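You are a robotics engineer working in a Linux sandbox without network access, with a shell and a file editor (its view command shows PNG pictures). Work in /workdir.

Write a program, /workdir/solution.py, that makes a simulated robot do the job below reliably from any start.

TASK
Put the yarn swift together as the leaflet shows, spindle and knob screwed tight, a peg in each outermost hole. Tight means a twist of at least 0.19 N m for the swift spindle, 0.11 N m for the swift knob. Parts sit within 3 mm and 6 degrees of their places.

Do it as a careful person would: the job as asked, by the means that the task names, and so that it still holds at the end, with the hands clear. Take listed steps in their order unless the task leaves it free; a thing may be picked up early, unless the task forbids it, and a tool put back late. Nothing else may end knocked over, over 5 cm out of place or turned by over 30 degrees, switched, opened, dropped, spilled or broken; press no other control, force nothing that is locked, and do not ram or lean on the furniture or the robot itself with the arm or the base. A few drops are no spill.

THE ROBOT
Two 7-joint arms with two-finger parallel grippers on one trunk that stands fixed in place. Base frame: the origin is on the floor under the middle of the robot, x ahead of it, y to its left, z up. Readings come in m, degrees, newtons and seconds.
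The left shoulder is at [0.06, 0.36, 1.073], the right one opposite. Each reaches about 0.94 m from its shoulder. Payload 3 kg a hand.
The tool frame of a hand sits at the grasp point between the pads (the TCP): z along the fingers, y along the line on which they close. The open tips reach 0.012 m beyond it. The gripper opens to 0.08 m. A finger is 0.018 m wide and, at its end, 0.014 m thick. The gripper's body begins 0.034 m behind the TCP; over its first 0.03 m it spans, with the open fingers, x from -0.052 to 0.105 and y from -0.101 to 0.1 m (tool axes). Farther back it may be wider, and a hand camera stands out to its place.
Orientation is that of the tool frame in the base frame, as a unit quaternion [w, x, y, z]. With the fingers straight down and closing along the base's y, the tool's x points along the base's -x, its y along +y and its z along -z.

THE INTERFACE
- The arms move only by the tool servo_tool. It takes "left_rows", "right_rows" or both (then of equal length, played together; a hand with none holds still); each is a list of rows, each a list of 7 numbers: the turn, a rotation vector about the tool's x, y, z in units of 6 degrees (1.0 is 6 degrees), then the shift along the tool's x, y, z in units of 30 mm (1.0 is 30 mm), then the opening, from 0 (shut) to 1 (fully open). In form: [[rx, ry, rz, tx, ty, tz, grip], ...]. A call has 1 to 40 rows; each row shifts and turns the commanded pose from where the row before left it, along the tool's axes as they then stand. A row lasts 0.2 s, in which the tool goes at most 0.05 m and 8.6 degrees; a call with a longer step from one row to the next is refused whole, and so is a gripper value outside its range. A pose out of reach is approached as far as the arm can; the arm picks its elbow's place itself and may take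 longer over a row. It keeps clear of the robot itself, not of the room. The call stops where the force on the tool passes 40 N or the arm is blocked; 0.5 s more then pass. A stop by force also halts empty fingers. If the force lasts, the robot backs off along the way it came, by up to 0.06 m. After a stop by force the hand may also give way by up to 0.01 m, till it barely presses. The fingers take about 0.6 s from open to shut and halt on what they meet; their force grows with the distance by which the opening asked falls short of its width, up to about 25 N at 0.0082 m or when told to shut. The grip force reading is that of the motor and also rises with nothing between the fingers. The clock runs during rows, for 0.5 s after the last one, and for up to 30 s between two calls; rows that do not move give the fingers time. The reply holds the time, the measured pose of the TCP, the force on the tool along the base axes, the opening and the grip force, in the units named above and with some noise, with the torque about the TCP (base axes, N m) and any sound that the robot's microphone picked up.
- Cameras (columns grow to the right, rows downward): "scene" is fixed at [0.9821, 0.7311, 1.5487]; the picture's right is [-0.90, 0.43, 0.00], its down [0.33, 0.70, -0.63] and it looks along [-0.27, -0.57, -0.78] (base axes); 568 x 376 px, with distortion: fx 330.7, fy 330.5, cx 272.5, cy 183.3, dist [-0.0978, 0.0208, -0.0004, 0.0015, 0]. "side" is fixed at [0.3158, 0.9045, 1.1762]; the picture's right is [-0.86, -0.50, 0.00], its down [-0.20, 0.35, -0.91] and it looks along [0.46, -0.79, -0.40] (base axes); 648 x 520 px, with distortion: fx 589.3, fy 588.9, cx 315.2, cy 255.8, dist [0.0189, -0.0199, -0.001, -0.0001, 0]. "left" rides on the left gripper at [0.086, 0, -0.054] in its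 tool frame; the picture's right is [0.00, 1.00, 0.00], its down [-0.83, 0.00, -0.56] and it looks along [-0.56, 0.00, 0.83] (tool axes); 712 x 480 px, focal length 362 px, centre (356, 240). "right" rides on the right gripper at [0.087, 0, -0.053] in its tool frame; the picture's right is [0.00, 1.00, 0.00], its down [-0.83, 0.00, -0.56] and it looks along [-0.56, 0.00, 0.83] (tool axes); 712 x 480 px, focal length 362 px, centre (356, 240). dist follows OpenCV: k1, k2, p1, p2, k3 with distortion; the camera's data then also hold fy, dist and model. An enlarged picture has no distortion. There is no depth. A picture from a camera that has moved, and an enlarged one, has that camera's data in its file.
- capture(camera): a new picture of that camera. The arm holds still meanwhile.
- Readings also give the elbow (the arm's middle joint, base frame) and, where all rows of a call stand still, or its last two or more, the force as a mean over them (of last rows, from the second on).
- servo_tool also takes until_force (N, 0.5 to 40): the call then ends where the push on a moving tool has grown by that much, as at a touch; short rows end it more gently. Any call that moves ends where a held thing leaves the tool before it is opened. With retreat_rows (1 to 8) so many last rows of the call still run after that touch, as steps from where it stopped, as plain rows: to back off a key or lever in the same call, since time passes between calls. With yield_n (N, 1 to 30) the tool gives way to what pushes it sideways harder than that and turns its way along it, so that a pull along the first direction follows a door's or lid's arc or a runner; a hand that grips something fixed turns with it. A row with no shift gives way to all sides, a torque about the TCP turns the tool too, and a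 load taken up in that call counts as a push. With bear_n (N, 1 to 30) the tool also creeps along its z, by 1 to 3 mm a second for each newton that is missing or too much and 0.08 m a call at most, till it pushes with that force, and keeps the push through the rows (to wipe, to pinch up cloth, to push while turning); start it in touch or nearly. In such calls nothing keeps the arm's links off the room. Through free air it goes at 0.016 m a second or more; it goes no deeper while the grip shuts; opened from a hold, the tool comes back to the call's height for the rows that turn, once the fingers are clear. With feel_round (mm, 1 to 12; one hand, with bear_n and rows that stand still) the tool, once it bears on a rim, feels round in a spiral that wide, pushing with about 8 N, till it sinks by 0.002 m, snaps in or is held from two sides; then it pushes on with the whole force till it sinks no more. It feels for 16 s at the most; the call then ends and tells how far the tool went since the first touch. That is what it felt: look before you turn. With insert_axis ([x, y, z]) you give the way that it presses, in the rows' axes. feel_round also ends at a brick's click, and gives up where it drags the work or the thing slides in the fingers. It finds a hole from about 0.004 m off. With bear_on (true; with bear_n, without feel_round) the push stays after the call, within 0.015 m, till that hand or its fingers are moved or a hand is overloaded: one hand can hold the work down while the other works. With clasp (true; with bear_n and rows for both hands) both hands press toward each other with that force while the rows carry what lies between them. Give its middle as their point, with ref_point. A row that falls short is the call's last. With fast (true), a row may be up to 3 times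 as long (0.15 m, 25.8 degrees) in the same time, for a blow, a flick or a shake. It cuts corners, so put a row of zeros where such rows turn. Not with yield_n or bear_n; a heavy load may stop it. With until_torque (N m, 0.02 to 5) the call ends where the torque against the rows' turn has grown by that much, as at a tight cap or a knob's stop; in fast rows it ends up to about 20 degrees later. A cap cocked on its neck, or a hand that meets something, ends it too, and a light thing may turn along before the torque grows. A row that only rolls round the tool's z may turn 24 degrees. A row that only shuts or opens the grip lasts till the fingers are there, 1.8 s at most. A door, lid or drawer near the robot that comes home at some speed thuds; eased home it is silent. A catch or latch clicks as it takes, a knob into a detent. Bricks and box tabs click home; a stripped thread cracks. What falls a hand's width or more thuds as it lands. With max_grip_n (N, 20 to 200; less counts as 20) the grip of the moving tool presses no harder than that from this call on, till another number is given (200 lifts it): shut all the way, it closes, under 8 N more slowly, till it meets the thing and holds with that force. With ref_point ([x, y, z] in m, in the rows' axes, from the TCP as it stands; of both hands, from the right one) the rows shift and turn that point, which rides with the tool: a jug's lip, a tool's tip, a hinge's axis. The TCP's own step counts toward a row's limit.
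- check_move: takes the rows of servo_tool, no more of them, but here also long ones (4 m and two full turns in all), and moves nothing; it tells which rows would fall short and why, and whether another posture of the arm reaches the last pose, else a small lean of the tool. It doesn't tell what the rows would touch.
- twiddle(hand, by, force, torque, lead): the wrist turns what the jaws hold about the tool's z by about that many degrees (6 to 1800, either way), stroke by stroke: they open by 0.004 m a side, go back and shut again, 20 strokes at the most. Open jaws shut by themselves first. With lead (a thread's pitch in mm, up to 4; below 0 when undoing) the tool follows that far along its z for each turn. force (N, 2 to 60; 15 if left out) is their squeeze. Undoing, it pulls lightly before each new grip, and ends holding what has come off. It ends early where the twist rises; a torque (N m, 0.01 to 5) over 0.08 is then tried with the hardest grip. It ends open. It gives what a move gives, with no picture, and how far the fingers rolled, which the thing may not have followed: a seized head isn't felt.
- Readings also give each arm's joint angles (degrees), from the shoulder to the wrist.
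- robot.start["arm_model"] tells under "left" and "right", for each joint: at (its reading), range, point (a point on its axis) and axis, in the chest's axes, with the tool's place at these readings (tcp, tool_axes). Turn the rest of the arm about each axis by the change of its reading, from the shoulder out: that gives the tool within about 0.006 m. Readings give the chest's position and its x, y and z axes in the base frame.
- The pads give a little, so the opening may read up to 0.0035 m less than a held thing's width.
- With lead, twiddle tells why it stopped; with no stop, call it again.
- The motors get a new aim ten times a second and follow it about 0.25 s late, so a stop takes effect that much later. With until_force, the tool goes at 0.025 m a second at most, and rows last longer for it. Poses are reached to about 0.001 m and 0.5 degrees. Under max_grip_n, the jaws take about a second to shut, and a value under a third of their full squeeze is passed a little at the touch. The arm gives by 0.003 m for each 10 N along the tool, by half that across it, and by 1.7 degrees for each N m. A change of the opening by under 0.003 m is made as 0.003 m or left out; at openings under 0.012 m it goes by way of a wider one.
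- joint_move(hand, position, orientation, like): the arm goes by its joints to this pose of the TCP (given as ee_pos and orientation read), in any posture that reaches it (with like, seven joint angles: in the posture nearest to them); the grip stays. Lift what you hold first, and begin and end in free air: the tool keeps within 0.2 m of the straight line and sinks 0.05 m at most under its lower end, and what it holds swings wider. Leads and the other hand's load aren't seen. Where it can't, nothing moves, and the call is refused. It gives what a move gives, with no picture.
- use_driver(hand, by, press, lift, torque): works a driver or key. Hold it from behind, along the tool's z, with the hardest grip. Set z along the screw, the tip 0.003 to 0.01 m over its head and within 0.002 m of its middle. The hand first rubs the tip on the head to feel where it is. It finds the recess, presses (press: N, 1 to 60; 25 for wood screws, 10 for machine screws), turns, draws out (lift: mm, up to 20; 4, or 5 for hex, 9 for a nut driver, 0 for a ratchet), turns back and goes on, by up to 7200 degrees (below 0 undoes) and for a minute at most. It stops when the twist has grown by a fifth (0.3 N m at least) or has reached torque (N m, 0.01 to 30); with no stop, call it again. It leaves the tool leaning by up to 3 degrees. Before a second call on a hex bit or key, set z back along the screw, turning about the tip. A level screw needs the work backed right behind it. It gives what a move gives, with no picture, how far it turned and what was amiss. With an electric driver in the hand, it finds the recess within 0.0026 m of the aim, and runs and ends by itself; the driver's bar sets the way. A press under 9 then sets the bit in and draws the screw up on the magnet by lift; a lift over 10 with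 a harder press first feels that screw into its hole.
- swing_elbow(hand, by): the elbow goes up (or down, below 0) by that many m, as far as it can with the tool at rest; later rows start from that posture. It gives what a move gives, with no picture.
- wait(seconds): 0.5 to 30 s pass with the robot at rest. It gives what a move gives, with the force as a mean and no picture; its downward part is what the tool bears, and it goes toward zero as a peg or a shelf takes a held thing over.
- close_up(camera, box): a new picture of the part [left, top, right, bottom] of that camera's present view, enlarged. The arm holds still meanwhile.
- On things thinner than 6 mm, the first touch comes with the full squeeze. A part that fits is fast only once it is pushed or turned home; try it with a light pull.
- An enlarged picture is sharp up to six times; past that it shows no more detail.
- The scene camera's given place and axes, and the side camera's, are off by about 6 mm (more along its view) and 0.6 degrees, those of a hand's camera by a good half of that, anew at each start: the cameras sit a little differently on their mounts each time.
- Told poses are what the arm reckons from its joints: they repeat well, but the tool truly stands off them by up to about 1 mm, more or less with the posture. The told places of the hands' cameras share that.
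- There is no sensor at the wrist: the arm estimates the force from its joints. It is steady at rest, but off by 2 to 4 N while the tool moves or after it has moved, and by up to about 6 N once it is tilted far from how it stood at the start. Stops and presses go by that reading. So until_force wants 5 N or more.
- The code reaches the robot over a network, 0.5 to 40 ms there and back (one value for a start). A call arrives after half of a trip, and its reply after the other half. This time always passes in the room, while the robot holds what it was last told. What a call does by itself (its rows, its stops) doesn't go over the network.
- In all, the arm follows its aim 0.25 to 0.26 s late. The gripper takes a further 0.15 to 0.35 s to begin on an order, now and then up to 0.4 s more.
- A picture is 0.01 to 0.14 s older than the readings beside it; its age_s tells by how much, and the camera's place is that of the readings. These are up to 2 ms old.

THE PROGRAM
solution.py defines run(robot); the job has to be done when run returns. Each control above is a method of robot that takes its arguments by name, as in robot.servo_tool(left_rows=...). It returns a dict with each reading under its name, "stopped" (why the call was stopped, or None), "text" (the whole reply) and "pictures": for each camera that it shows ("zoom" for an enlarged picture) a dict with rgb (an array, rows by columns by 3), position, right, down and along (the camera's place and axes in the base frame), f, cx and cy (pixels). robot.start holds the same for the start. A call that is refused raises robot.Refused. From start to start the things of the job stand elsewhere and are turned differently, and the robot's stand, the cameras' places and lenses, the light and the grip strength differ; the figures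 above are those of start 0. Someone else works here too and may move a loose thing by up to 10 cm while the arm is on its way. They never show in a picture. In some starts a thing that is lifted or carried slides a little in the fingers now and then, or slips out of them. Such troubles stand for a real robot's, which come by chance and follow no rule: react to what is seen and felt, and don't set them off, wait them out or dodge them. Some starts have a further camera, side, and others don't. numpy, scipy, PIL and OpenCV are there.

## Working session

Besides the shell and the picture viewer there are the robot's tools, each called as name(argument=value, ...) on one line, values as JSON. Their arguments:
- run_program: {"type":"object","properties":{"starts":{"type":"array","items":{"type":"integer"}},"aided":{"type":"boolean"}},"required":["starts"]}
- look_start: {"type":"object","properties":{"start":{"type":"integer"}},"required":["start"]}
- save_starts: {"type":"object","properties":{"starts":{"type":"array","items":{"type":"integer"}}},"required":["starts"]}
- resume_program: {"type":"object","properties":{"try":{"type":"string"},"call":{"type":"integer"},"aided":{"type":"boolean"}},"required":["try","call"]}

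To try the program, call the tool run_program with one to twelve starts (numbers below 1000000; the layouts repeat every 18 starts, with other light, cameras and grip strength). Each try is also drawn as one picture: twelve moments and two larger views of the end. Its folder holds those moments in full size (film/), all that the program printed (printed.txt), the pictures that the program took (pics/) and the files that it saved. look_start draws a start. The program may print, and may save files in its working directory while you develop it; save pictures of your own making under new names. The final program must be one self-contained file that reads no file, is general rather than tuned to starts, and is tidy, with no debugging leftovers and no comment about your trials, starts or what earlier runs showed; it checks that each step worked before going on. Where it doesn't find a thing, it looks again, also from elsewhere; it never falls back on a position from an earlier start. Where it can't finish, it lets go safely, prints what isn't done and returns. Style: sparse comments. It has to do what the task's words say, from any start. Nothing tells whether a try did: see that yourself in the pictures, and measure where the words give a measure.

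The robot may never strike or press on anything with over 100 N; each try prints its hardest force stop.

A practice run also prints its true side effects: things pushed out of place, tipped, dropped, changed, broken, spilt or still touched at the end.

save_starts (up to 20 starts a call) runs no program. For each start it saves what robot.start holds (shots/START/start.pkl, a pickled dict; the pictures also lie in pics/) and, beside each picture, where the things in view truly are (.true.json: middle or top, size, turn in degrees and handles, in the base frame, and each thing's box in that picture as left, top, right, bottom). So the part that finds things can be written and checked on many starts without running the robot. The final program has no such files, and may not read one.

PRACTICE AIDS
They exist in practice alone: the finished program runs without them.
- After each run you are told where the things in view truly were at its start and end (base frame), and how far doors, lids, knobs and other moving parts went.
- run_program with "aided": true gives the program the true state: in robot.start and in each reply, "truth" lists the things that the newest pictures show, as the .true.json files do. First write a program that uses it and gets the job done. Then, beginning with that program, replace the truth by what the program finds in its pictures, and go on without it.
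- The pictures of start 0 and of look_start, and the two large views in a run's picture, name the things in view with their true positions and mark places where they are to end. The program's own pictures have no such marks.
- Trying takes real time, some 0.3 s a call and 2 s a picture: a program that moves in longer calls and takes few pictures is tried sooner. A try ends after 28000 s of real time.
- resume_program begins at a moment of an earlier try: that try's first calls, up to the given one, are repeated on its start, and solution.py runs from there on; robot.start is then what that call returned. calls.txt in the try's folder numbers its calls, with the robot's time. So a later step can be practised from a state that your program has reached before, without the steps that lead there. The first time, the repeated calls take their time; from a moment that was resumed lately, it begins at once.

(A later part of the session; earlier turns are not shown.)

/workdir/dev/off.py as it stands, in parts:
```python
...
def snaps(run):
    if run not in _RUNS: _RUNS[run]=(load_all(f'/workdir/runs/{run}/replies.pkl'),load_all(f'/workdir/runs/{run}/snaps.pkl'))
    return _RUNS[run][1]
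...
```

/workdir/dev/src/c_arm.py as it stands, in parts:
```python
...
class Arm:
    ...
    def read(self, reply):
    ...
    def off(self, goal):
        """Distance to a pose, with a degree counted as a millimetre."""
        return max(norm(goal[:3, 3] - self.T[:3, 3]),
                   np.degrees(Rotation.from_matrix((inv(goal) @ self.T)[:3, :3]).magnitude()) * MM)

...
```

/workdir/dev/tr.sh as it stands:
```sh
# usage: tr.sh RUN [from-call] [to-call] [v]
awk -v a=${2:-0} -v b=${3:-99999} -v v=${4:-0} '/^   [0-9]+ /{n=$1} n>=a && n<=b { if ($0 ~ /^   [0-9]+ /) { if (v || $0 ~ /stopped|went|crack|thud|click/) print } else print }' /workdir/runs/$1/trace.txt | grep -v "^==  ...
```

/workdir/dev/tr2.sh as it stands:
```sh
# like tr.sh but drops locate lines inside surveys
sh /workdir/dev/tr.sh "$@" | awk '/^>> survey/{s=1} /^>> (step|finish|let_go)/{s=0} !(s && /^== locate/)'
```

```bash
cd /workdir; W=170 sh dev/tr2.sh 025_start16 0 9999 | grep -v "^== locate" | awk 'NR>2' | cut -c1-150 | grep -v "^== refit base.* 5 -> 0.[789]" | sed -E 's/^== twist_on.*\] ([0-9]+ [0-9] )/twist \1/' | head -150
```

```text
>> step [18 t24.9] 
>> fetch [18 t24.9] ring[684.8 125. 739.7] h-0.0 l0.0 err[-0.2 1. 0.7] True
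== route ring[684.8 125. 739.7] h-0.0 l0.0 err[-0.2 1. 0.7] True -> left c10.5 grip[-0. 0. 7.] t0 roll0 seat=False
== route ring[684.9 124.6 738.1] h-0.0 l0.0 err[-0.1 0.6 -0.9] True -> left c9.5 grip[-0. 0. 7.] t0 roll0 seat=False
>> lay_down [27 t58.6] left<ring[684.6 124.3 793.4] h-0.0 l0.3 err[-0.4 0.3 -0.6]> 
== refit_load left<ring[605.4 68.2 768.4] h-0.0 l0.6 err[0.4 0.2 -0.6]> -> 0.9559 held[-0.1 0.1 -0.5][-0.2 -0.4 -0. ]
 32 L8 p[604.8,68.2,745.0] F[-0.6,1.1,0.0] M[0.03,0.13,0.01] w34.7/35.3 q[20,43,8,108,-11,30,35] t64.9 until_force=6 | FORCE@8
>> step [34 t67.6] 
>> fetch [34 t67.6] foot[703.7 -85.4 740.2] h171.9 l0.0 err[-0.3 0.6 0.2] 
== route foot[703.7 -85.4 740.2] h171.9 l0.0 err[-0.3 0.6 0.2] False -> right c6.0 grip[-90. 0. 5.5] t-25 roll-8 seat=True
== route foot[703.6 -86.4 740.3] h172.0 l0.0 err[-0.4 -0.4 0.3] False -> right c4.9 grip[-90. 0. 5.5] t-25 roll-8 seat=True
>> mate [43 t84.0] right<foot[703.2 -86.5 795.1] h-7.9 l0.5 err[-0.8 0.5 1.1]> 
== refit_load right<foot[756.5 167.8 785.3] h-0.3 l0.8 err[-0.5 -0.2 0.3]> -> 0.8783 held[-0.3 -0.2 0.6][0.4 0.2 -0.2]
== refit_load right<foot[754.3 167.5 770.3] h0.1 l0.2 err[-0.7 -0.5 0.3]> -> 0.872 held[-0.3 -0.2 0.6][0.4 0.2 -0.2]
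== refit_load right<foot[755.4 168.5 732.2] h0.0 l3.6 err[0.4 -0.5 -7.8]> -> 0.8615 held[-0. -0.2 3.2][0.5 3.8 -0. ]
== refit_load right<foot[755. 167.8 781.7] h0.1 l3.5 err[-0. -0.2 -8.3]> -> 0.7992 held[0. -0.2 3.3][0.2 3.7 0. ]
== refit_load right<foot[755.7 168.4 770.1] h0.4 l0.5 err[1.7 0.4 -7.9]> -> 0.8428 held[-0.6 -0.2 3.7][0.2 3.6 -0.1]
== refit_load right<foot[754.9 168.8 739.3] h0.2 l0.4 err[0.9 -0.2 -7.7]> -> 0.8698 held[-0.4 -0.1 3.6][0.3 3.6 -0.1]
== gauge right foot[754. 168.8 740.3] h0.3 l0.2 err[-0. -0.2 0.3] -> (0.0005575 -4.238e-05 0.166)
>> step [72 t113.5] 
>> fetch [72 t113.5] spindle[635.1 -161.7 767.6] h-1.5 l0.1 err[0.1 0.3 0.6] 
== route spindle[635.1 -161.7 767.6] h-1.5 l0.1 err[0.1 0.3 0.6] False -> left c1.2 grip[0. 0. 13.] t0 roll-210 seat=True
== route spindle[634. -161.4 766.4] h-13.0 l0.8 err[-1. 0.6 -0.6] False -> left c0.1 grip[0. 0. 13.] t0 roll-210 seat=True
>> mate [81 t133.3] left<spindle[633.8 -161.7 821.9] h149.7 l0.0 err[-1.2 0.3 -0.1]> 
== refit_load left<spindle[752.5 168.5 815.3] h45.3 l0.1 err[0.5 1.5 -0.7]> -> 0.9181 held[1. 0.1 -0.2][0.1 -0.1 14.8]
== refit_load left<spindle[754.1 169.5 796.4] h45.8 l0.4 err[0.1 0.5 -0.6]> -> 0.9334 held[1.1 0.1 -0.1][0.1 -0.1 14.8]
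 93 L10 p[755.0,170.9,790.1] F[0.3,0.9,1.2] M[-0.02,0.25,0.1] w7.6/35.0 q[34,55,-24,81,25,50,63] t150.3 until_force=6 | FORCE@10
== refit_load left<spindle[754.3 169.9 777.4] h45.8 l0.2 err[0.3 0.9 -0.6]> -> 0.9516 held[1.3 0.1 -0.3][0.2 -0.2 14.8]
>> screw [96 t151.0] left<spindle[754.3 169.9 777.4] h45.8 l0.2 err[0.3 0.9 -0.6]> spindle[754.3 169.9 777.4] h45.8 l0.2 err[0.3 0.9 -0.6] 
twist 255 8 0.002 -> 2
== gauge left spindle[754.1 170.7 776. ] h-119.7 l0.1 err[-0.9 1.7 -1. ] -> (0.0002119 0.004021 0.2513)
twist 255 8 0.002 -> 255.3
== gauge left spindle[753.8 170.6 775.2] h-14.8 l0.1 err[-0.2 1.6 -0.8] -> (0.0001955 0.003432 0.2813)
twist 255 8 0.002 -> 255.3
== gauge left spindle[753.5 171.1 774.4] h90.5 l0.1 err[-0.5 1.1 -0.6] -> (6.686e-05 0.002436 0.1802)
twist 255 8 0.002 -> 255.5
== gauge left spindle[753.4 172.1 774. ] h-163.4 l0.1 err[-0.6 1.1 -1. ] -> (0.0002103 0.001911 0.3292)
twist 255 8 0.002 -> 255.3
== gauge left spindle[753.3 172.7 773.3] h-56.8 l0.2 err[-0.7 1.7 -0.7] -> (8.784e-05 0.001054 0.1658)
twist 255 8 0.002 -> 255.4
== gauge left spindle[753.2 172.9 772.5] h47.9 l0.2 err[-0.8 1.9 -0.5] -> (0.0001901 0.0005413 0.2773)
twist 255 8 0.002 -> 255
== gauge left spindle[753.5 173.9 772. ] h152.7 l0.1 err[-0.5 0.9 -1. ] -> (0.0001586 -0.0002437 0.1972)
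twist 255 8 0.002 -> 254.9
== gauge left spindle[751.8 174.4 772. ] h-111.9 l0.2 err[-1.2 1.4 -1. ] -> (0.0002468 -0.0001553 0.2351)
>> tighten [180 t293.7] spindle[751.8 174.4 772. ] h-111.9 l0.2 err[-1.2 1.4 -1. ]
== gauge left spindle[751.6 173.6 772.2] h-112.0 l0.2 err[-1.4 0.6 -0.8] -> (0.0004597 0.0003209 0.2106)
twist 45 3 0.005 -> 44.37
== refit base[751.9 174. 739.4] h88.0 l0.2 err[-1.1 1. -0.6] spin0.0 25 -> 0.7736
== gauge left spindle[751.9 173.7 772.2] h-126.7 l0.2 err[-1.1 0.7 -0.8] 25 -> (0.0002504 -9.015e-05 0.2106)
== gauge left spindle[751.7 173.8 772.2] h-126.7 l0.2 err[-1.3 0.8 -0.8] -> (0.0003703 0.000198 0.1619)
twist 45 3 0.005 -> 44.66
== refit base[751.6 174.7 738.8] h84.1 l0.1 err[-1.4 0.7 -1.2] spin0.0 25 -> 0.8235
== gauge left spindle[751.5 174.3 772. ] h-131.6 l0.2 err[-1.5 0.3 -1. ] 25 -> (0.0003915 0.0002522 0.17)
>> step [210 t331.0] 
>> fetch [210 t331.0] ring[604.9 68.3 739. ] h0.0 l0.0 err[-0.1 0.3 0. ] 
== route ring[604.9 68.3 739. ] h0.0 l0.0 err[-0.1 0.3 0. ] False -> left c4.4 grip[-0. 0. 7.] t0 roll60 seat=True
== route ring[604.7 69.1 737.9] h0.0 l0.0 err[-0.3 1.1 -1.1] False -> left c3.3 grip[-0. 0. 7.] t0 roll60 seat=True
>> mate [218 t341.9] left<ring[604.4 69.6 792.7] h60.1 l0.4 err[0.4 1.6 -1.3]> 
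== refit_load left<ring[752. 172.7 847.8] h60.0 l0.6 err[-0. 0.7 -0.2]> -> 0.9319 held[0.7 0.1 -0.7][0.2 -0. -0. ]
== refit_load left<ring[752.1 175.8 828.9] h59.9 l0.9 err[0.1 0.8 -0.1]> -> 0.9755 held[0.6 0. -0.9][0.1 -0.1 -0. ]
 230 L33 p[752.1,175.6,780.5] F[-0.2,0.2,-0.1] M[-0.03,0.04,0.04] w34.7/35.1 q[31,54,-20,83,22,47,63] t358.2 until_force=6 | FORCE@33
== refit_load left<ring[751.7 175. 774.4] h59.9 l0.1 err[-0.3 1. -0.6]> -> 0.8545 held[0.7 0. -0.9][0.1 0. -0. ]
== gauge left ring[751.5 175.4 774.3] h59.8 l0.1 err[-0.5 1.4 -0.7] -> (0.0006138 3.044e-05 0.2472)
>> step [238 t363.0] 
>> fetch [238 t363.0] lower arm[754.5 418.9 738.4] h0.2 l0.0 err[-0.5 0.9 0.4] 
== route lower arm[754.5 418.9 738.4] h0.2 l0.0 err[-0.5 0.9 0.4] False -> left c5.0 grip[36. 0. 7.5] t0 roll0 seat=True
== route lower arm[754.7 418.6 737.8] h0.1 l0.0 err[-0.3 0.6 -0.2] False -> left c4.1 grip[36. 0. 7.5] t0 roll0 seat=True
>> mate [246 t374.4] left<lower arm[755.3 418.8 793.1] h-0.2 l0.3 err[-0.7 0.8 0.1]> 
== refit_load left<lower arm[751.4 176. 845.9] h84.4 l0.6 err[-0.6 1. -1.1]> -> 0.7172 held[-0.6 0.1 0.2][0.2 0.4 -0.3]
== refit_load left<lower arm[751.6 175.8 823.6] h83.8 l3.0 err[-0.4 0.8 -0.4]> -> 0.6868 held[-0.6 0. 2.4][0.2 -2.5 -0.1]
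== refit_load left<lower arm[751.7 175.1 793.8] h84.3 l0.3 err[-0.3 1.1 -0.2]> -> 0.7076 held[-0.6 -0. 2.4][0.1 -2.5 -0.1]
== gauge left lower arm[751.2 175.5 793.8] h84.3 l0.2 err[-0.8 1.5 -0.2] -> (0.0007251 0.0004615 0.2929)
>> step [266 t395.1] 
>> fetch [266 t395.1] upper arm[855.1 482.1 738.1] h5.0 l0.0 err[0.1 1.1 0.1] 
== route upper arm[855.1 482.1 738.1] h5.0 l0.0 err[0.1 1.1 0.1] False -> left c3.8 grip[50. 0. 5.5] t0 roll-175 seat=True
== route upper arm[853.8 481.6 738. ] h4.9 l0.1 err[-1.2 0.6 -0. ] False -> left c2.6 grip[50. 0. 5.5] t0 roll-175 seat=True
>> mate [274 t411.2] left<upper arm[852.7 481.6 792. ] h-175.0 l0.3 err[-1.3 0.6 -0. ]> 
== refit_load left<upper arm[751.6 175.1 836.4] h174.0 l0.4 err[-0.4 1.1 -0.6]> -> 0.6909 held[0.3 0. 0.4][0.1 -0.1 0.2]
== refit_load left<upper arm[751.2 174.8 819.5] h174.5 l0.4 err[0.2 0.8 -0.5]> -> 0.6655 held[0.3 0. 0.4][0.3 -0.1 0.2]
== refit base[751. 176.5 739.4] h84.1 l0.3 err[-1. 2.5 -0.6] spin-1.0 5 -> 0.6204
 286 L14 p[702.0,182.2,809.2] F[-0.4,0.8,-1.2] M[-0.02,0.03,-0.07] w32.0/35.3 q[-6,44,23,99,-24,42,-157] t425.1 until_force=6 | FORCE@10
 287 L2 p[702.5,180.5,795.8] F[0.0,0.4,0.4] M[-0.01,0.11,0.02] w32.0/35.5 q[-5,45,22,100,-25,38,-156] t430.1 bear_n=8 feel_round=2 | the left tool wen
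== refit_load left<upper arm[752. 174.4 797. ] h173.2 l3.7 err[0. 0.4 -0. ]> -> 0.7979 held[0. 0. 0.1][-0. 3.8 0. ]
== refit base[750.8 173.4 740.2] h84.1 l0.5 err[-1.2 -0.6 0.2] spin-1.8 5 -> 0.6081
== refit_load left<upper arm[751.9 175. 831.5] h173.2 l3.9 err[-0.1 0. -0.5]> -> 0.6679 held[-0. 0. 0.2][0.1 4. 0. ]
== refit_load left<upper arm[750.5 171.5 818.8] h173.3 l0.3 err[-0.5 0.5 -0.2]> -> 0.6408 held[0. 0. 0.2][0.3 3.9 0. ]
 303 L14 p[700.9,177.1,815.7] F[-0.3,1.9,-1.8] M[-0.15,-0.01,-0.04] w32.0/35.1 q[-6,45,25,95,-22,48,-158] t442.9 until_force=6 | FORCE@6
 304 L2 p[701.5,177.3,799.9] F[0.4,1.7,-0.9] M[-0.19,0.03,-0.01] w32.0/34.9 q[-4,44,22,102,-27,36,-153] t447.9 bear_n=8 feel_round=2 | the left tool w
 305 L2 p[701.1,177.7,801.3] F[-1.5,1.7,-2.2] M[0.0,0.1,-0.02] w32.0/34.8 q[-5,45,23,98,-24,42,-156] t449.1 until_force=6 | FORCE@2
 306 L2 p[700.7,178.6,798.3] F[4.1,-1.5,4.8] M[-0.12,0.08,-0.13] w32.0/35.1 q[-6,45,24,99,-27,41,-159] t466.2 bear_n=8 feel_round=2 | the left tool we
 307 L2 p[700.3,178.1,799.1] F[0.2,0.7,-1.7] M[0.07,0.1,-0.15] w32.0/35.2 q[-6,46,25,98,-26,43,-159] t467.2 until_force=6 | FORCE@2
== refit_load left<upper arm[746.6 169.8 805.4] h170.2 l13.9 err[-2.4 0.8 -0.6]> -> 0.4874 held[-2.7 0. 0.3][0.2 14.6 0.1]
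!! mate: the upper arm is not to be seen between the fingers
!! step: the upper arm is not to be seen between the fingers
>> let_go [310 t467.9] 
>> put_back [310 t467.9] left<upper arm[746.6 169.8 805.4] h170.2 l13.9 err[-2.4 0.8 -0.6]>
>> lay_down [310 t467.9] left<upper arm[746.6 169.8 805.4] h170.2 l13.9 err[-2.4 0.8 -0.6]> 
== refit_load left<upper arm[757.5 -82.2 811.3] h170.2 l14.1 err[0.5 -0.2 0.3]> -> 0.6363 held[-0.4 0. -0.4][0.3 14.5 0.1]
 315 L8 p[707.2,-73.0,781.8] F[-0.2,0.6,-0.7] M[-0.26,0.24,-0.13] w32.0/34.8 q[20,69,25,56,-26,60,-147] t476.6 until_force=6 | FORCE@8
>> survey [317 t479.3] 
== refit base[749.3 169.8 740.5] h82.4 l0.1 err[-0.7 0.8 0.5] spin-2.1 20 -> 0.8697
== refit base[749.4 169.8 740.5] h82.4 l0.1 err[-0.6 0.8 0.5] spin-2.1 -> 0.8831
>> step [334 t506.8] 
>> fetch [334 t506.8] upper arm[762.3 -82.7 738.4] h170.4 l0.0 err[0.3 0.3 0.4] 
== route upper arm[762.3 -82.7 738.4] h170.4 l0.0 err[0.3 0.3 0.4] False -> left c6.4 grip[-90.8 0. 7.3] t-25 roll-10 seat=True
== route upper arm[761.7 -82.4 738.2] h170.5 l0.0 err[-0.3 0.6 0.2] False -> left c5.4 grip[-90.8 0. 7.3] t-25 roll-9 seat=True
>> mate [343 t527.7] left<upper arm[761.5 -82.4 792.7] h-9.8 l0.2 err[-0.5 0.6 -0.3]> 
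== refit_load left<upper arm[750.7 169.5 843.9] h-9.9 l0.9 err[0.7 0.5 14.9]> -> 0.3871 held[-4. 0. -5.1][0. -0.8 0. ]
!! mate: the upper arm is not to be seen between the fingers
!! step: the upper arm is not to be seen between the fingers
>> let_go [347 t531.8] 
>> put_back [347 t531.8] left<upper arm[750.7 169.5 843.9] h-9.9 l0.9 err[0.7 0.5 14.9]>
>> lay_down [347 t531.8] left<upper arm[750.7 169.5 843.9] h-9.9 l0.9 err[0.7 0.5 14.9]> 
== refit_load left<upper arm[756. -81. 772.9] h-9.5 l1.1 err[1. 1. 14.9]> -> 0.5377 held[-4.1 0. -5.1][-0. -0.8 -0.1]
 352 L8 p[663.5,-65.9,745.7] F[0.0,1.3,-1.2] M[-0.12,0.23,-0.04] w32.0/34.8 q[35,55,-2,90,-36,15,58] t541.0 until_force=6 | FORCE@8
>> survey [354 t544.0] 
== refit base[749.1 170.2 740.9] h82.4 l0.1 spin-2.1 20 -> 0.8535
== refit base[749.1 170.2 740.9] h82.4 l0.1 spin-2.1 -> 0.8536
>> step [371 t568.3] 
>> fetch [371 t568.3] upper arm[753.1 -81.9 738.8] h-10.1 l0.7 err[-0.9 0.1 0.8] 
== route upper arm[753.1 -81.9 738.8] h-10.1 l0.7 err[-0.9 0.1 0.8] False -> right c6.8 grip[71.1 0. 7.2] t34 roll170 seat=True
== route upper arm[752.6 -82.8 739. ] h-10.1 l0.7 err[-1.4 -0.8 1. ] False -> right c5.6 grip[71.1 0. 7.2] t34 roll170 seat=True
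>> mate [379 t582.5] right<upper arm[752.4 -82.4 792.9] h170.2 l0.2 err[-1.6 0.6 0.9]> 
== refit_load right<upper arm[750.8 170. 837.6] h170.2 l0.2 err[-0.2 0. 0.6]> -> 0.9023 held[1.2 -0.1 0.8][-0. -0. -0.1]
== refit_load right<upper arm[747.1 168. 819.9] h170.2 l0.5 err[0.1 0. 0.9]> -> 0.908 held[1.3 -0.1 0.8][-0.1 -0.1 -0.1]
 391 R14 p[675.8,180.9,810.6] F[-1.7,-3.1,4.7] M[0.28,-0.17,0.57] w31.7/34.7 q[-110,-71,140,67,10,33,-118] t594.4 until_force=6 | FORCE@9
 392 R2 p[694.1,177.5,792.9] F[-1.8,-6.3,8.7] M[0.54,-0.29,0.53] w31.7/34.7 q[-112,-77,138,60,10,34,-114] t612.9 bear_n=8 feel_round=2 | the right too
 393 R6 p[694.0,177.4,794.0] F[-3.7,-2.3,3.9] M[0.25,-0.21,0.19] w31.7/34.9 q[-113,-76,139,60,11,35,-115] t614.0 until_force=6 | FORCE@3
== refit_load right<upper arm[764.8 162.2 797. ] h168.0 l7.5 err[-0.2 0.2 1. ]> -> 0.9031 held[1.1 -0.1 0.1][-0.3 6.2 -0. ]
== refit base[749.7 168.5 739.7] h80.2 l0.0 err[-15.3 6.5 -0.3] spin-5.0 5 -> 0.1197
!! mate: the swift is not where it was
!! step: the swift is not where it was
>> let_go [396 t614.7] 
>> put_back [396 t614.7] right<upper arm[764.8 162.2 797. ] h168.0 l7.5 err[-0.2 0.2 1. ]>
>> lay_down [396 t614.7] right<upper arm[764.8 162.2 797. ] h168.0 l7.5 err[-0.2 0.2 1. ]> 
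== refit_load right<upper arm[752.6 -82.9 766. ] h169.9 l0.5 err[0.6 0.1 1. ]> -> 0.9242 held[1. -0.1 0.4][-0.3 6.1 -0.1]
>> survey [403 t625.8] 
== refit base[764.4 162.6 740.5] h80.5 l0.1 spin-2.0 20 -> 0.8561
== refit base[764.4 162.6 740.5] h80.5 l0.1 spin-2.0 -> 0.8769
>> step [421 t654.7] 
>> fetch [421 t654.7] upper arm[751.8 -83.2 738.5] h169.6 l0.5 err[-0.2 -0.2 0.5] 
== route upper arm[751.8 -83.2 738.5] h169.6 l0.5 err[-0.2 -0.2 0.5] False -> left c5.4 grip[-70.8 0. 7.3] t-25 roll-10 seat=True
== route upper arm[751.7 -82.8 738.7] h169.8 l0.4 err[-0.3 0.2 0.7] False -> left c4.4 grip[-70.8 0. 7.3] t-25 roll-10 seat=True
>> mate [430 t673.6] left<upper arm[751.5 -81.5 793.5] h-10.1 l0.3 err[-0.5 0.5 0.5]> 
== refit_load left<upper arm[761.9 162.5 835.6] h-11.6 l0.5 err[-2.1 0.5 -0.4]> -> 0.5382 held[2.2 -0.2 -0.6][0.1 0.5 0.3]
== refit base[764.4 162.6 740. ] h80.5 l0.0 err[-0.6 0.6 0. ] spin0.7 5 -> 0.1875
!! mate: the swift is not where it was
!! step: the swift is not where it was
>> let_go [434 t677.5] 
```

```bash
cd /workdir; grep -h twiddle runs/01[0-9]_start0/calls.txt | sort -u | cut -c1-220 | head; grep -n -B3 -A6 "twiddle" dev/exp*.py | cut -c1-200 | head -70; grep -i -h "roll\|twist" runs/010_start0/printed.txt | cut -c1-400 | head
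```

```text
70 133.1 s twiddle
72 193.1 s twiddle
74 217.7 s twiddle
L tw [751.6 167.9 786.4] F [ 0.2 -0.6 -0.4] M [0.1  0.   0.02] w 0.0148 0.1 t 133.1 fingers rolled: 720.0 | strokes: 5
L tw [750.  168.1 783.2] F [-0.7 -1.3  0.5] M [ 0.02 -0.14 -0.07] w 0.0148 0.1 t 193.1 fingers rolled: 950.0 | strokes: 6
L tw [748.9 167.7 782.9] F [-0.8  0.4 -0.3] M [-0.03 -0.08 -0.13] w 0.0148 0.1 t 217.7 fingers rolled: 70.0 | strokes: 3 | stopped: it turns too hard, or the strokes slip, at about 0.16 N m
```

```bash
cd /workdir; W=170 sh dev/tr2.sh 025_start11 0 9999 | grep -v "^== locate" | awk 'NR>2' | cut -c1-140 | grep -v "^== refit base.* 5 -> 0.[789]" | sed -E 's/^== twist_on.*\] ([0-9]+ [0-9] )/twist \1/' | grep -v "^== route\|^twist 255.* 25[45]" | head -75; cat dev/t16.py dev/t20.py; cat dev/calib.py dev/t17.py
```

```text
>> step [18 t25.1] 
>> fetch [18 t25.1] foot[755. -75.7 740.2] h0.1 l0.0 err[-0. 1.3 0.2] 
>> mate [27 t57.1] left<foot[755. -75.9 795.3] h0.2 l0.4 err[0. 1.1 0.3]> 
== refit_load left<foot[753.2 169. 786.1] h0.1 l0.3 err[-0.8 1. 0.1]> -> 0.9329 held[0.7 -0.2 -0.4][0. 0.3 -0. ]
== refit_load left<foot[755.8 169.4 770.8] h0.1 l0.3 err[-0.2 1.4 -0.2]> -> 0.9128 held[0.6 -0.2 -0.4][0. 0.3 -0. ]
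== refit_load left<foot[755.3 169.6 740.1] h0.2 l0.1 err[0.3 1.6 0.1]> -> 0.9319 held[0.4 -0.1 -0.2][0.1 0.4 -0.1]
== gauge left foot[754.7 169.3 740.5] h0.1 l0.3 err[-0.3 1.3 0.5] -> (0.0004098 0.0001746 0.3441)
>> step [44 t73.5] 
>> fetch [44 t73.5] spindle[602.5 -138.2 739.7] h41.3 l103.2 err[1.5 -0.2 -0.3] 
>> lay_down [52 t87.9] left<spindle[600.1 -137.9 793.9] h178.6 l103.0 err[0.1 1.1 -0.1]> 
== refit_load left<spindle[605.1 68.8 770.4] h-162.0 l102.0 err[0.1 0.8 0.4]> -> 0.843 held[-1.5 -0. 0.5][-0. 3.7 0. ]
>> step [59 t97.4] 
>> fetch [59 t97.4] spindle[604.6 68.9 739.9] h-161.9 l102.0 err[-0.4 1.9 -0.1] 
>> hand_over [68 t113.1] right c3.1 grip[2. 0. -15.3] t102 roll-0 seat=True
== refit_load right<spindle[633.8 88.4 866.5] h-77.5 l63.9 err[-0.2 0.4 -0.5]> -> 0.8739 held[0.6 0. -0.1][5.6 -4.2 1.3]
>> mate [81 t137.0] left<spindle[634.4 87.9 867.3] h-79.3 l60.3 err[0.4 -0.1 -0.7]> 
== refit_load left<spindle[754.9 170. 814.7] h65.8 l0.6 err[-0.1 1. 0.7]> -> 0.9405 held[-0.3 -0.1 -0.4][-0.2 0.7 -5.5]
== refit_load left<spindle[755. 169.5 797.8] h66.0 l0.2 err[0. 0.5 -0.2]> -> 0.9399 held[-0.3 -0. -0.5][-0.2 0.6 -5.7]
== refit_load left<spindle[754.8 169.5 777.7] h66.8 l0.6 err[-0.2 0.5 -0.3]> -> 0.9473 held[-0.1 -0. -0.5][-0.1 1. -6.6]
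>> screw [96 t152.4] left<spindle[754.8 169.5 777.7] h66.8 l0.6 err[-0.2 0.5 -0.3]> spindle[754.8 169.5 777.7] h66.8 l0.6 err[-0.2 0.5 -0.3]
twist 255 8 
== gauge left spindle[754.8 170.5 777.4] h-97.9 l0.4 err[-0.2 1.5 0.4] -> (9.759e-05 0.003821 0.306)
== gauge left spindle[755.4 172. 776.6] h7.8 l0.3 err[0.4 2. 0.6] -> (0.0003203 0.00312 0.1479)
== gauge left spindle[756.4 173.2 776. ] h112.6 l0.2 err[-0.6 2.2 1. ] -> (0.0003789 0.002366 0.2148)
== gauge left spindle[757.9 174.8 775.2] h-142.2 l0.3 err[-0.1 1.8 0.2] -> (8.001e-05 0.001594 0.1656)
== gauge left spindle[758.8 175.8 774.6] h-36.6 l0.3 err[-0.2 1.8 0.6] -> (4.956e-05 0.0007548 0.3714)
== gauge left spindle[760. 177.2 773.8] h69.1 l0.3 err[0. 2.2 0.8] -> (0.0001527 3.062e-05 0.4088)
== gauge left spindle[761.6 179.2 773. ] h175.8 l0.3 err[0.6 1.2 -0. ] -> (3.184e-05 -0.0005846 0.4172)
== refit base[762.5 177.7 740.1] h85.2 l0.1 err[-4.5 0.7 0.1] spin0.0 5 -> 0.2235
!! gauge: the swift is not where it was
!! screw: the swift is not where it was
!! step: the swift is not where it was
>> let_go [180 t294.3] 
>> survey [182 t297.3] 
== refit base[776.2 174.5 739.7] h73.1 l0.1 err[9.2 -2.5 -0.3] spin0.0 20 -> 0.4681
== refit base[773.8 174.8 739.9] h71.8 l0.0 err[6.8 -2.2 -0.1] spin0.0 -> 0.4821
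== refit base[765.9 178.7 740.5] h66.9 l0.1 err[-1.1 1.7 0.5] spin0.0 20 -> 0.9297
== refit base[765.8 178.6 740.5] h67.0 l0.1 err[-1.2 1.6 0.5] spin0.0 -> 0.9292
>> step [199 t321.3] 
== gauge left spindle[766.4 178.3 773.5] h-81.6 l0.4 err[-0.6 1.3 0.5] -> (0.0001064 7.343e-05 0.05589)
>> screw [207 t336.2] left spindle[766.4 178.3 773.5] h-81.6 l0.4 err[-0.6 1.3 0.5] 
== refit base[766. 182.7 740.3] h64.2 l0.1 err[-4. 3.7 0.3] spin0.0 5 -> 0.2892
!! gauge: the swift is not where it was
!! screw: the swift is not where it was
!! step: the swift is not where it was
>> let_go [216 t351.6] 
>> survey [218 t354.8] 
== refit base[768.8 181.3 740.2] h55.7 l0.1 spin0.0 20 -> 0.9239
== refit base[768.7 181.3 740.2] h55.7 l0.1 spin0.0 -> 0.9244
>> step [235 t377.8] 
== gauge left spindle[769.3 180.8 773.5] h25.6 l0.4 err[-0.7 1.8 0.5] -> (0.0002392 7.533e-06 0.2596)
>> screw [243 t392.7] left spindle[769.3 180.8 773.5] h25.6 l0.4 err[-0.7 1.8 0.5] 
== gauge left spindle[768.9 181.8 772.9] h143.6 l0.3 err[-0.1 1.8 -0.1] -> (0.000108 -0.0002711 0.1259)
>> tighten [254 t411.1] spindle[768.9 181.8 772.9] h143.6 l0.3 err[-0.1 1.8 -0.1]
== gauge left spindle[767.8 181.6 772.9] h144.1 l0.3 err[-1.2 1.6 -0.1] -> (0.0004606 0.0001883 0.3095)
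twist 45 3 0.005 -> 44.41
== refit base[768.1 181.3 739.7] h53.5 l0.2 err[-0.9 1.3 -0.3] spin0.0 25 -> 0.7744
== gauge left spindle[768.1 181. 772.7] h132.7 l0.3 err[-0.9 1. -0.3] 25 -> (0.0003066 0.0001799 0.2365)
== gauge left spindle[768. 181.4 772.8] h132.7 l0.3 err[-1. 1.4 -0.2] -> (0.0004088 0.0002637 0.3654)
twist 45 3 0.005 -> 44.55
== refit base[768.1 181.2 739.9] h52.2 l0.1 err[-0.9 1.2 -0.1] spin0.0 25 -> 0.7929
== gauge left spindle[768.2 181. 772.7] h130.6 l0.4 err[-0.8 1. -0.3] 25 -> (0.000211 -3.494e-05 0.2193)
>> step [284 t448.0] 
>> fetch [284 t448.0] ring[584.1 163.5 739.6] h-0.0 l0.0 err[-0.9 1.5 0.6] 
>> mate [292 t459.7] left<ring[584.7 163.8 793.3] h60.0 l0.3 err[0.7 1.8 -0.7]> 
== refit_load left<ring[767.4 180.4 846.8] h60.0 l0.3 err[-0.6 0.4 -0.2]> -> 0.967 held[0.8 -0. 0.1][-0. -0.1 0. ]
== refit_load left<ring[768.9 181.1 830.3] h59.9 l0.7 err[-0.1 0.1 0.3]> -> 0.9623 held[0.9 -0. 0.1][-0. -0.1 0. ]
== refit_load left<ring[768.1 181.2 774.8] h59.9 l0.6 err[0.1 0.2 -0.2]> -> 0.9053 held[0.9 -0. 0.1][-0. -0.1 0. ]
== gauge left ring[768. 181.9 775.6] h59.9 l0.2 err[0. 0.9 0.6] -> (0.0005443 0.0001827 0.2409)
>> step [312 t480.2] 
>> fetch [312 t480.2] lower arm[753.5 420.5 737.9] h0.2 l0.0 err[-1.5 2.5 -0.1] 
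>> mate [320 t491.3] left<lower arm[754. 418.4 792.6] h0.1 l0.4 err[-1. 0.4 0.6]> 
== refit_load left<lower arm[769.7 181.3 842.1] h52.4 l3.1 err[-0.3 0.3 0.1]> -> 0.7606 held[-0.3 -0. 1.7][-0.2 3.1 -0.1]
== refit_load left<lower arm[768.2 181.9 828.4] h52.0 l0.2 err[-0.8 -0.1 0.4]> -> 0.7805 held[-0.3 -0. 1.7][-0.1 3.2 -0.1]
 332 L20 p[745.7,152.4,818.2] F[-0.5,-0.6,-1.0] M[0.03,-0.03,0.09] w31.7/33.9 q[19,47,-2,86,-2,45,72] t504.3 until_force=6 | FORCE@11
exec(open('/workdir/dev/off.py').read())
ims=[]
for a in sys.argv[1:]:
    run,n,name=a.split(':'); s=snap(run,int(n),name)
    if name=='refit_load':
        print(s.scene.refit_load(s.arm,s.views)); s.part.T=s.views[0].tool@s.arm.held; ps=[s.part]
    elif name=='locate': print(locate(s.part,s.views,s.scene.parts())); ps=[s.part]
    else: print(s.scene.refit(s.views)); ps=s.scene.stand+s.scene.rotor
    ims.append(draw(s.views[-1],ps,s.scene.parts(),1))
while len(ims)%2: ims.append(ims[0]*0)
cv2.imwrite('view/s.png',np.vstack([np.hstack([i[:470,:700] for i in ims[k:k+2]]) for k in range(0,len(ims),2)]))
exec(open('/workdir/dev/off.py').read())
ims=[]
for a in sys.argv[1:]:
    run,n,name=a.split(':'); s=snap(run,int(n),name)
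    if name=='refit_load':
        print(s.scene.refit_load(s.arm,s.views),s.scene.refit(s.views)); s.part.T=s.views[0].tool@s.arm.held; ps=[s.part]+s.scene.stand+s.scene.rotor
    elif name=='locate': print(locate(s.part,s.views,s.scene.parts())); ps=[s.part]
    else: print(s.scene.refit(s.views)); ps=s.scene.stand+s.scene.rotor
    ims+=[draw(v,ps,s.scene.parts(),1) for v in s.views]
while len(ims)%2: ims.append(ims[0]*0)
cv2.imwrite('view/s.png',np.vstack([np.hstack([i[:470,:700] for i in ims[k:k+2]]) for k in range(0,len(ims),2)]))
exec(open('/workdir/dev/off.py').read())
def calib(kind,make,theta,cases,prior,iters=8,zsig=None):
    """cases: list of (part, views, others)"""
    theta=np.array(theta,float); th0=theta.copy(); prior=np.array(prior,float)
    for it in range(iters):
        sh=make(theta); H=np.diag(prior**-2.); g=-(theta-th0)*prior**-2.; sc=[]
        prof=sh.profile[:,:2]; dprof=[(make(theta+0.01*e).profile[:,:2]-prof)/0.01 for e in np.eye(len(theta))]
        for part,views,others in cases:
            part.shape=sh; reach=(8,6,5,4,3,3,3,3,3,3,3,3)[it]
            body=Body([part],(3,3,3,5,5,10)); hits=fit(body,views,others,(reach,reach))[1]; sc.append(share(hits)); body=Body([part],(3,3,3,5,5,10))
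            A=[];B=[];G=[];W=[]
            for v in views:
                P,n=v.edges([part],others)
                if not len(P): continue
                gap,cl=v.offsets(P,n,reach); S=(n[:,None]@v.slopes(P))[:,0]
                q=carry(inv(part.T),P); rz=np.column_stack([norm(q[:,:2],axis=1),q[:,2]])
                a,b=prof[:-1],prof[1:]; t=np.clip(((rz[:,None]-a)*(b-a)).sum(-1)/(((b-a)**2).sum(-1)+1e-12),0,1)
                d=np.abs(rz[:,None]-a-t[...,None]*(b-a)); k=norm(d*[0.2,1],axis=-1).argmin(1); t=t[np.arange(len(k)),k][:,None]
                rad=unit(q*[1,1,0]); Jt=[]
                for dp in dprof:
                    m=dp[k]*(1-t)+dp[k+1]*t; Jt.append((S*((rad*m[:,:1]+Z*m[:,1:])@part.T[:3,:3].T)).sum(1))
                A.append((S[:,None]@body.levers(P))[:,0]); B.append(np.array(Jt).T); G.append(gap); W.append(cl/(1+(gap/(reach/2))**2)**2)
            if not A: continue
            A,B,G,W=(np.concatenate(x) for x in(A,B,G,W)); Hp=(A.T*W)@A+np.diag(body.sigma**-2.); C=(B.T*W)@A
            H+=(B.T*W)@B-C@np.linalg.solve(Hp,C.T); g+=B.T@(W*G)-C@np.linalg.solve(Hp,A.T@(W*G))
        theta+=np.linalg.solve(H,g); print(it,theta.round(2),'%.3f'%np.mean(sc))
    print('sd',np.sqrt(np.diag(inv(H))).round(2)); return theta
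exec(open('/workdir/dev/calib.py').read())
cases=[];S=[]
for run,ns in (('024_start0',(61,75,80,95,100)),('024_start7',(61,76,81)),('024_start16',(77,82,98,103))):
    for n in ns:
        s=snap(run,n,'refit_load'); s.scene.refit_load(s.arm,s.views); s.part.T=s.views[0].tool@s.arm.held; cases.append((s.part,s.views,s.scene.parts())); S.append(s)
for run,n in (('024_start0',52),('024_start7',52),('024_start16',68)):
    s=snap(run,n,'locate'); locate(s.part,s.views,s.scene.parts()); cases.append((s.part,s.views,s.scene.parts())); S.append(s)
for n in (153,165,170):
    s=snap('024_start7',n,'refit'); s.scene.refit(s.views); p=s.part=s.scene.loose[0]; p.T=s.scene.seat_of(p); search(Body([p],(9,)*6,p.T),s.views,s.scene.parts(),(1,1,1,0,0,15)); cases.append((p,s.views,s.scene.parts())); S.append(s)
def make(t):
    z0,c0,r0,z1,z2,z2b,r1,z3,c3,r2,c4,z4,re=t
    return turned((re,z0),(r0,z0+c0),(r0,z1-0.01),(13,z1),(13,z2),(r1,z2+z2b),(r1,z3),(r2,z3+c3),(r2,z4-c4),(re,z4),faceted=(13,))
th=calib('spindle',make,[-38.3,1.3,2.9,-21,-9,0.1,4,30,1,2.9,1.7,38.3,2],cases,[3,.3,1,3,3,1,1,3,.5,1,1,0.001,1],10)
for s in S:
    o=f'{s.n} {s.name} err{s.err(s.part).round(1)} lean{lean(s.part.T):.1f}'
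    if s.name=='refit_load':
        D=inv(s.views[0].tool)@s.part.T@s.arm.grasp.T; o+=f' held{(D[:3,3]*1000).round(1)} {Rotation.from_matrix(D[:3,:3]).as_rotvec(degrees=True).round(1)}'
    print(o)
ims=[draw(s.views[-1],[s.part],s.scene.parts())[:470,:700] for s in (S[0],S[2],S[-1],S[-2])]
cv2.imwrite('view/s.png',np.vstack([np.hstack(ims[:2]),np.hstack(ims[2:])]))
```

```bash
cd /workdir; python3 - <<'E'
exec(open('/workdir/dev/off.py').read())
for run in ('025_start0','025_start16','025_start11','025_start7'):
    print(run,[(d['n'],d['parts'][d['part']][0][:3]) for d in snaps(run) if d['name']=='refit_load'])
E
python3 dev/t16.py 025_start0:31:refit_load 025_start16:54:refit_load 025_start16:347:refit_load 025_start16:310:refit_load
```

```text
025_start0 [(31, 'foo'), (34, 'foo')]
025_start16 [(30, 'rin'), (46, 'foo'), (50, 'foo'), (55, 'foo'), (58, 'foo'), (62, 'foo'), (67, 'foo'), (85, 'spi'), (90, 'spi'), (96, 'spi'), (222, 'rin'), (227, 'rin'), (233, 'rin'), (250, 'low'), (255, 'low'), (261, 'low'), (278, 'upp'), (283, 'upp'), (291, 'upp'), (295, 'upp'), (300, 'upp'), (310, 'upp'), (313, 'upp'), (347, 'upp'), (350, 'upp'), (383, 'upp'), (388, 'upp'), (396, 'upp'), (399, 'upp'), (434, 'upp'), (437, 'upp')]
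025_start11 [(30, 'foo'), (34, 'foo'), (39, 'foo'), (55, 'spi'), (72, 'spi'), (85, 'spi'), (90, 'spi'), (96, 'spi'), (296, 'rin'), (301, 'rin'), (307, 'rin'), (324, 'low'), (329, 'low'), (337, 'low'), (354, 'upp'), (359, 'upp'), (365, 'upp'), (382, 'kno'), (387, 'kno'), (393, 'kno')]
025_start7 [(30, 'foo'), (34, 'foo'), (39, 'foo'), (57, 'spi'), (72, 'spi'), (77, 'spi'), (83, 'spi'), (205, 'rin'), (210, 'rin'), (216, 'rin'), (233, 'kno'), (250, 'low'), (255, 'low'), (261, 'low'), (278, 'upp'), (283, 'upp'), (289, 'upp'), (306, 'kno'), (311, 'kno'), (317, 'kno'), (545, 'peg'), (550, 'peg'), (556, 'peg')]
0.84055203Traceback (most recent call last):
  File "/workdir/dev/t16.py", line 4, in <module>
    run,n,name=a.split(':'); s=snap(run,int(n),name)
                               ~~~~^^^^^^^^^^^^^^^^^
  File "<string>", line 63, in snap
IndexError: list index out of range
```

```bash
cd /workdir; python3 dev/t16.py 025_start0:31:refit_load 025_start16:55:refit_load 025_start16:347:refit_load 025_start16:310:refit_load
```

```text
0.84055203
0.861487
0.38708884
0.48738942
```

View /workdir/view/s.png

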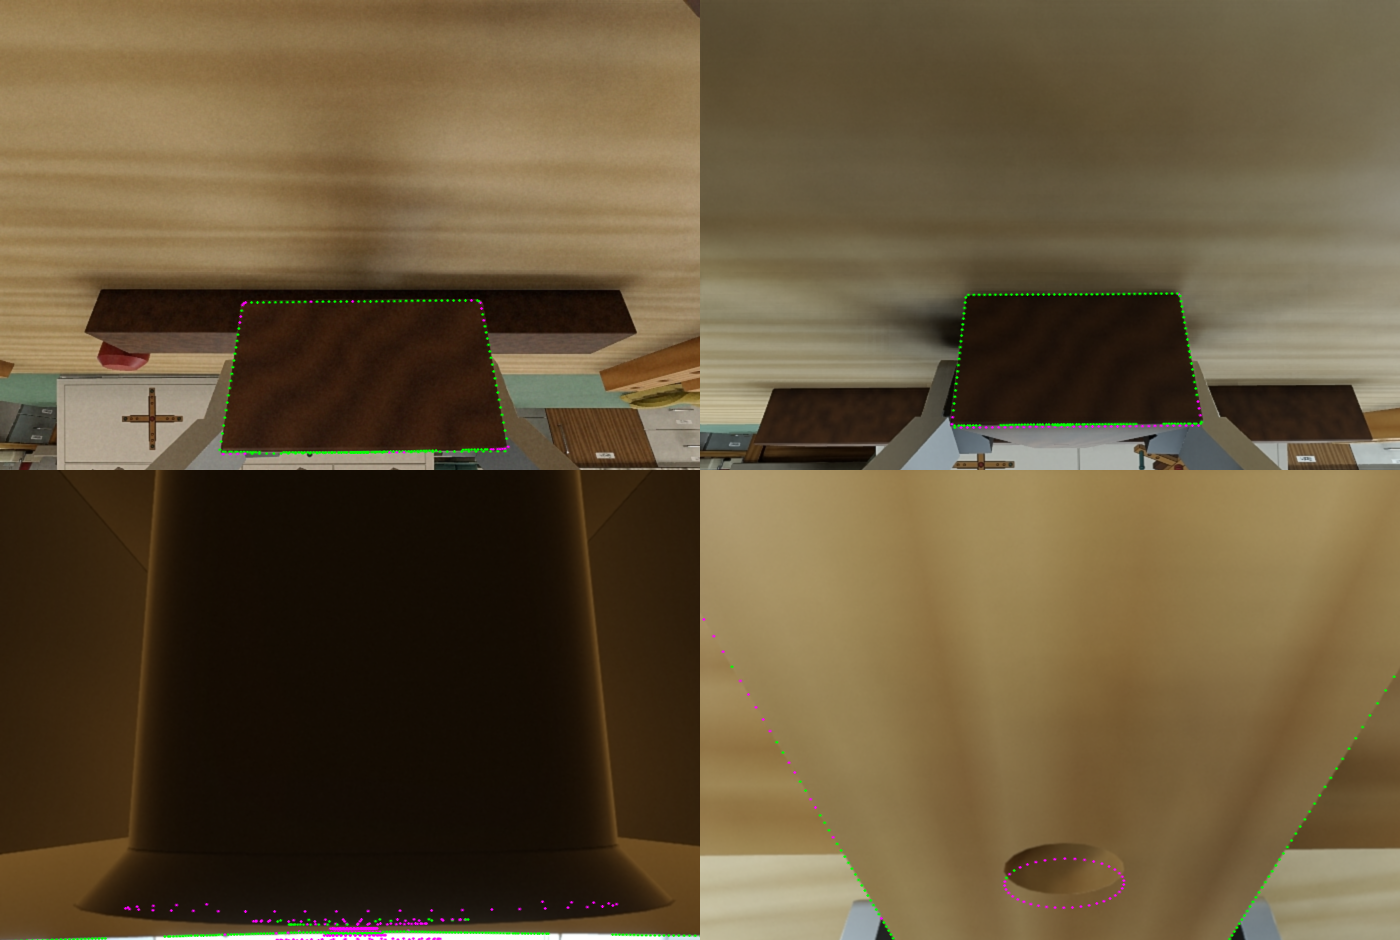

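```bash
cd /workdir; W=250 sh dev/tr2.sh 025_start11 326 420 | grep -v "^== locate\|^== route" | sed -E 's/ q\[[^]]*\]//' | cut -c1-210 | sed -E 's/^== twist_on.*\] ([0-9]+ [0-9] )/twist \1/' | head -50; python3 dev/t16.py 025_start7:311:refit_load 025_start11:393:refit_load 025_start7:550:refit_load 025_start7:556:refit_load
```

```text
== refit_load left<lower arm[768.2 181.9 828.4] h52.0 l0.2 err[-0.8 -0.1 0.4]> -> 0.7805 held[-0.3 -0. 1.7][-0.1 3.2 -0.1]
== refit base[768.1 181.9 740.4] h52.1 l0.2 err[0.1 1.9 0.4] spin0.0 5 -> 0.9636
 332 L20 p[745.7,152.4,818.2] F[-0.5,-0.6,-1.0] M[0.03,-0.03,0.09] w31.7/33.9 t504.3 until_force=6 | FORCE@11
 333 L2 p[746.7,150.8,799.8] F[4.3,2.2,6.4] M[0.24,-0.06,0.13] w31.7/34.2 t522.8 bear_n=8 feel_round=2 | the left tool went since the first touch: [0.0005,-0.0022,-0.0015]
 334 L1 p[746.0,151.3,799.8] F[-0.1,1.3,-0.2] M[0.14,-0.06,0.13] w31.7/33.8 t523.8 until_force=6 | FORCE@1
== refit_load left<lower arm[768.2 180.5 794.5] h53.4 l2.8 err[-0.8 0.5 0.5]> -> 0.7579 held[-0.3 -0. 1.5][-0.4 0.8 -0.3]
== refit base[768.2 182.8 740.1] h54.9 l0.3 err[-0.8 1.8 0.1] spin0.0 5 -> 0.9441
== refit base[768.1 182.6 740.3] h54.9 l0.3 err[-0.9 1.6 0.3] spin0.0 5 -> 0.9339
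== gauge left lower arm[768.8 182.3 794.6] h53.5 l0.5 err[-0.2 1.3 0.6] -> (0.0007338 0.0002973 1.493)
>> step [342 t529.0] 
>> fetch [342 t529.0] upper arm[753.4 495.5 737.5] h0.2 l0.0 err[-1.6 2.5 -0.5] 
>> mate [350 t540.6] left<upper arm[754.8 492.9 792.8] h0.0 l0.3 err[-0.2 -0.1 0.8]> 
== refit_load left<upper arm[767.6 182.3 837.7] h-34.8 l0.2 err[-0.4 0.3 0.7]> -> 0.9003 held[0.2 -0. -0.3][0.2 0.2 -0.2]
== refit base[767.8 181.4 740.6] h54.9 l0.2 err[-1.2 0.4 0.6] spin-2.0 5 -> 0.6082
== refit_load left<upper arm[766.8 181.3 820.3] h-37.1 l0.4 err[-1.2 0.3 0.3]> -> 0.8699 held[0.3 -0. -0.3][0.4 0.2 -0.3]
== refit base[768. 181.5 739.4] h54.9 l0.3 err[-1. 0.5 -0.6] spin-0.1 5 -> 0.5866
== refit_load left<upper arm[768.5 181.9 794.7] h-35.3 l0.5 err[-0.5 0.9 0.7]> -> 0.9622 held[0.1 -0. -0.3][0.2 0.2 -0.2]
== refit base[768. 180.9 740.1] h55.0 l0.1 err[-1. -0.1 0.1] spin-0.5 5 -> 0.8003
== refit base[767.6 181.2 740.9] h54.9 l0.1 err[-1.4 0.2 0.9] spin-0.4 5 -> 0.8122
== gauge left upper arm[768.1 181.6 795. ] h-35.2 l0.6 err[-0.9 0.6 1. ] -> (0.0006315 5.644e-05 0.5627)
>> step [370 t558.6] 
>> fetch [370 t558.6] knob[612.1 -57.1 740.5] h0.8 l0.0 err[0.1 0.9 0.5] 
>> mate [378 t569.5] left<knob[612.2 -58.9 793.9] h-74.7 l0.3 err[0.2 -0.9 -0.1]> 
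== refit_load left<knob[768.3 182.3 846.9] h41.9 l1.2 err[1.3 2.3 -1.1]> -> 0.7046 held[-1.3 -0. 1.5][-0.4 -0.9 12.7]
== refit base[768.2 182.5 740.2] h54.9 l0.2 err[-0.8 1.5 0.2] spin-0.4 5 -> 0.8008
== refit_load left<knob[768.4 182.9 830.9] h41.5 l0.3 err[1.4 2.9 -1.1]> -> 0.6262 held[-1.5 0. 1.6][-0.4 -1. 13.2]
== refit base[768.6 182.6 740.2] h54.9 l0.2 err[-0.4 1.6 0.2] spin-0.4 5 -> 0.8103
== refit_load left<knob[769. 182.5 820.7] h39.4 l3.6 err[1. 2.5 -1.3]> -> 0.6563 held[-1.4 0. 1.4][-0.7 -4.4 15.3]
== refit base[768.2 182.6 740.2] h54.8 l0.1 err[0.2 1.6 0.2] spin-0.3 5 -> 0.8218
>> screw [393 t582.2] left<knob[769. 182.5 820.7] h39.4 l3.6 err[1. 2.5 -1.3]> knob[769. 182.5 820.7] h39.4 l3.6 err[1. 2.5 -1.3] 
twist 255 8 0.002 -> 254.9
== refit base[769.2 182.7 740.4] h54.5 l0.2 err[0.2 1.7 0.4] spin-0.5 5 -> 0.7992
!! gauge: the knob has not stayed on the swift
!! screw: the knob has not stayed on the swift
!! step: the knob has not stayed on the swift
>> let_go [401 t597.4] 
>> survey [403 t600.5] 
== refit base[768.3 182.5 740.4] h54.4 l0.1 spin-0.3 20 -> 0.901
== refit base[768.3 182.4 740.4] h54.4 l0.1 spin-0.3 -> 0.9016
>> step [420 t623.9] 
0.64130735
0.6562933
0.8002535
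0.8185389
```

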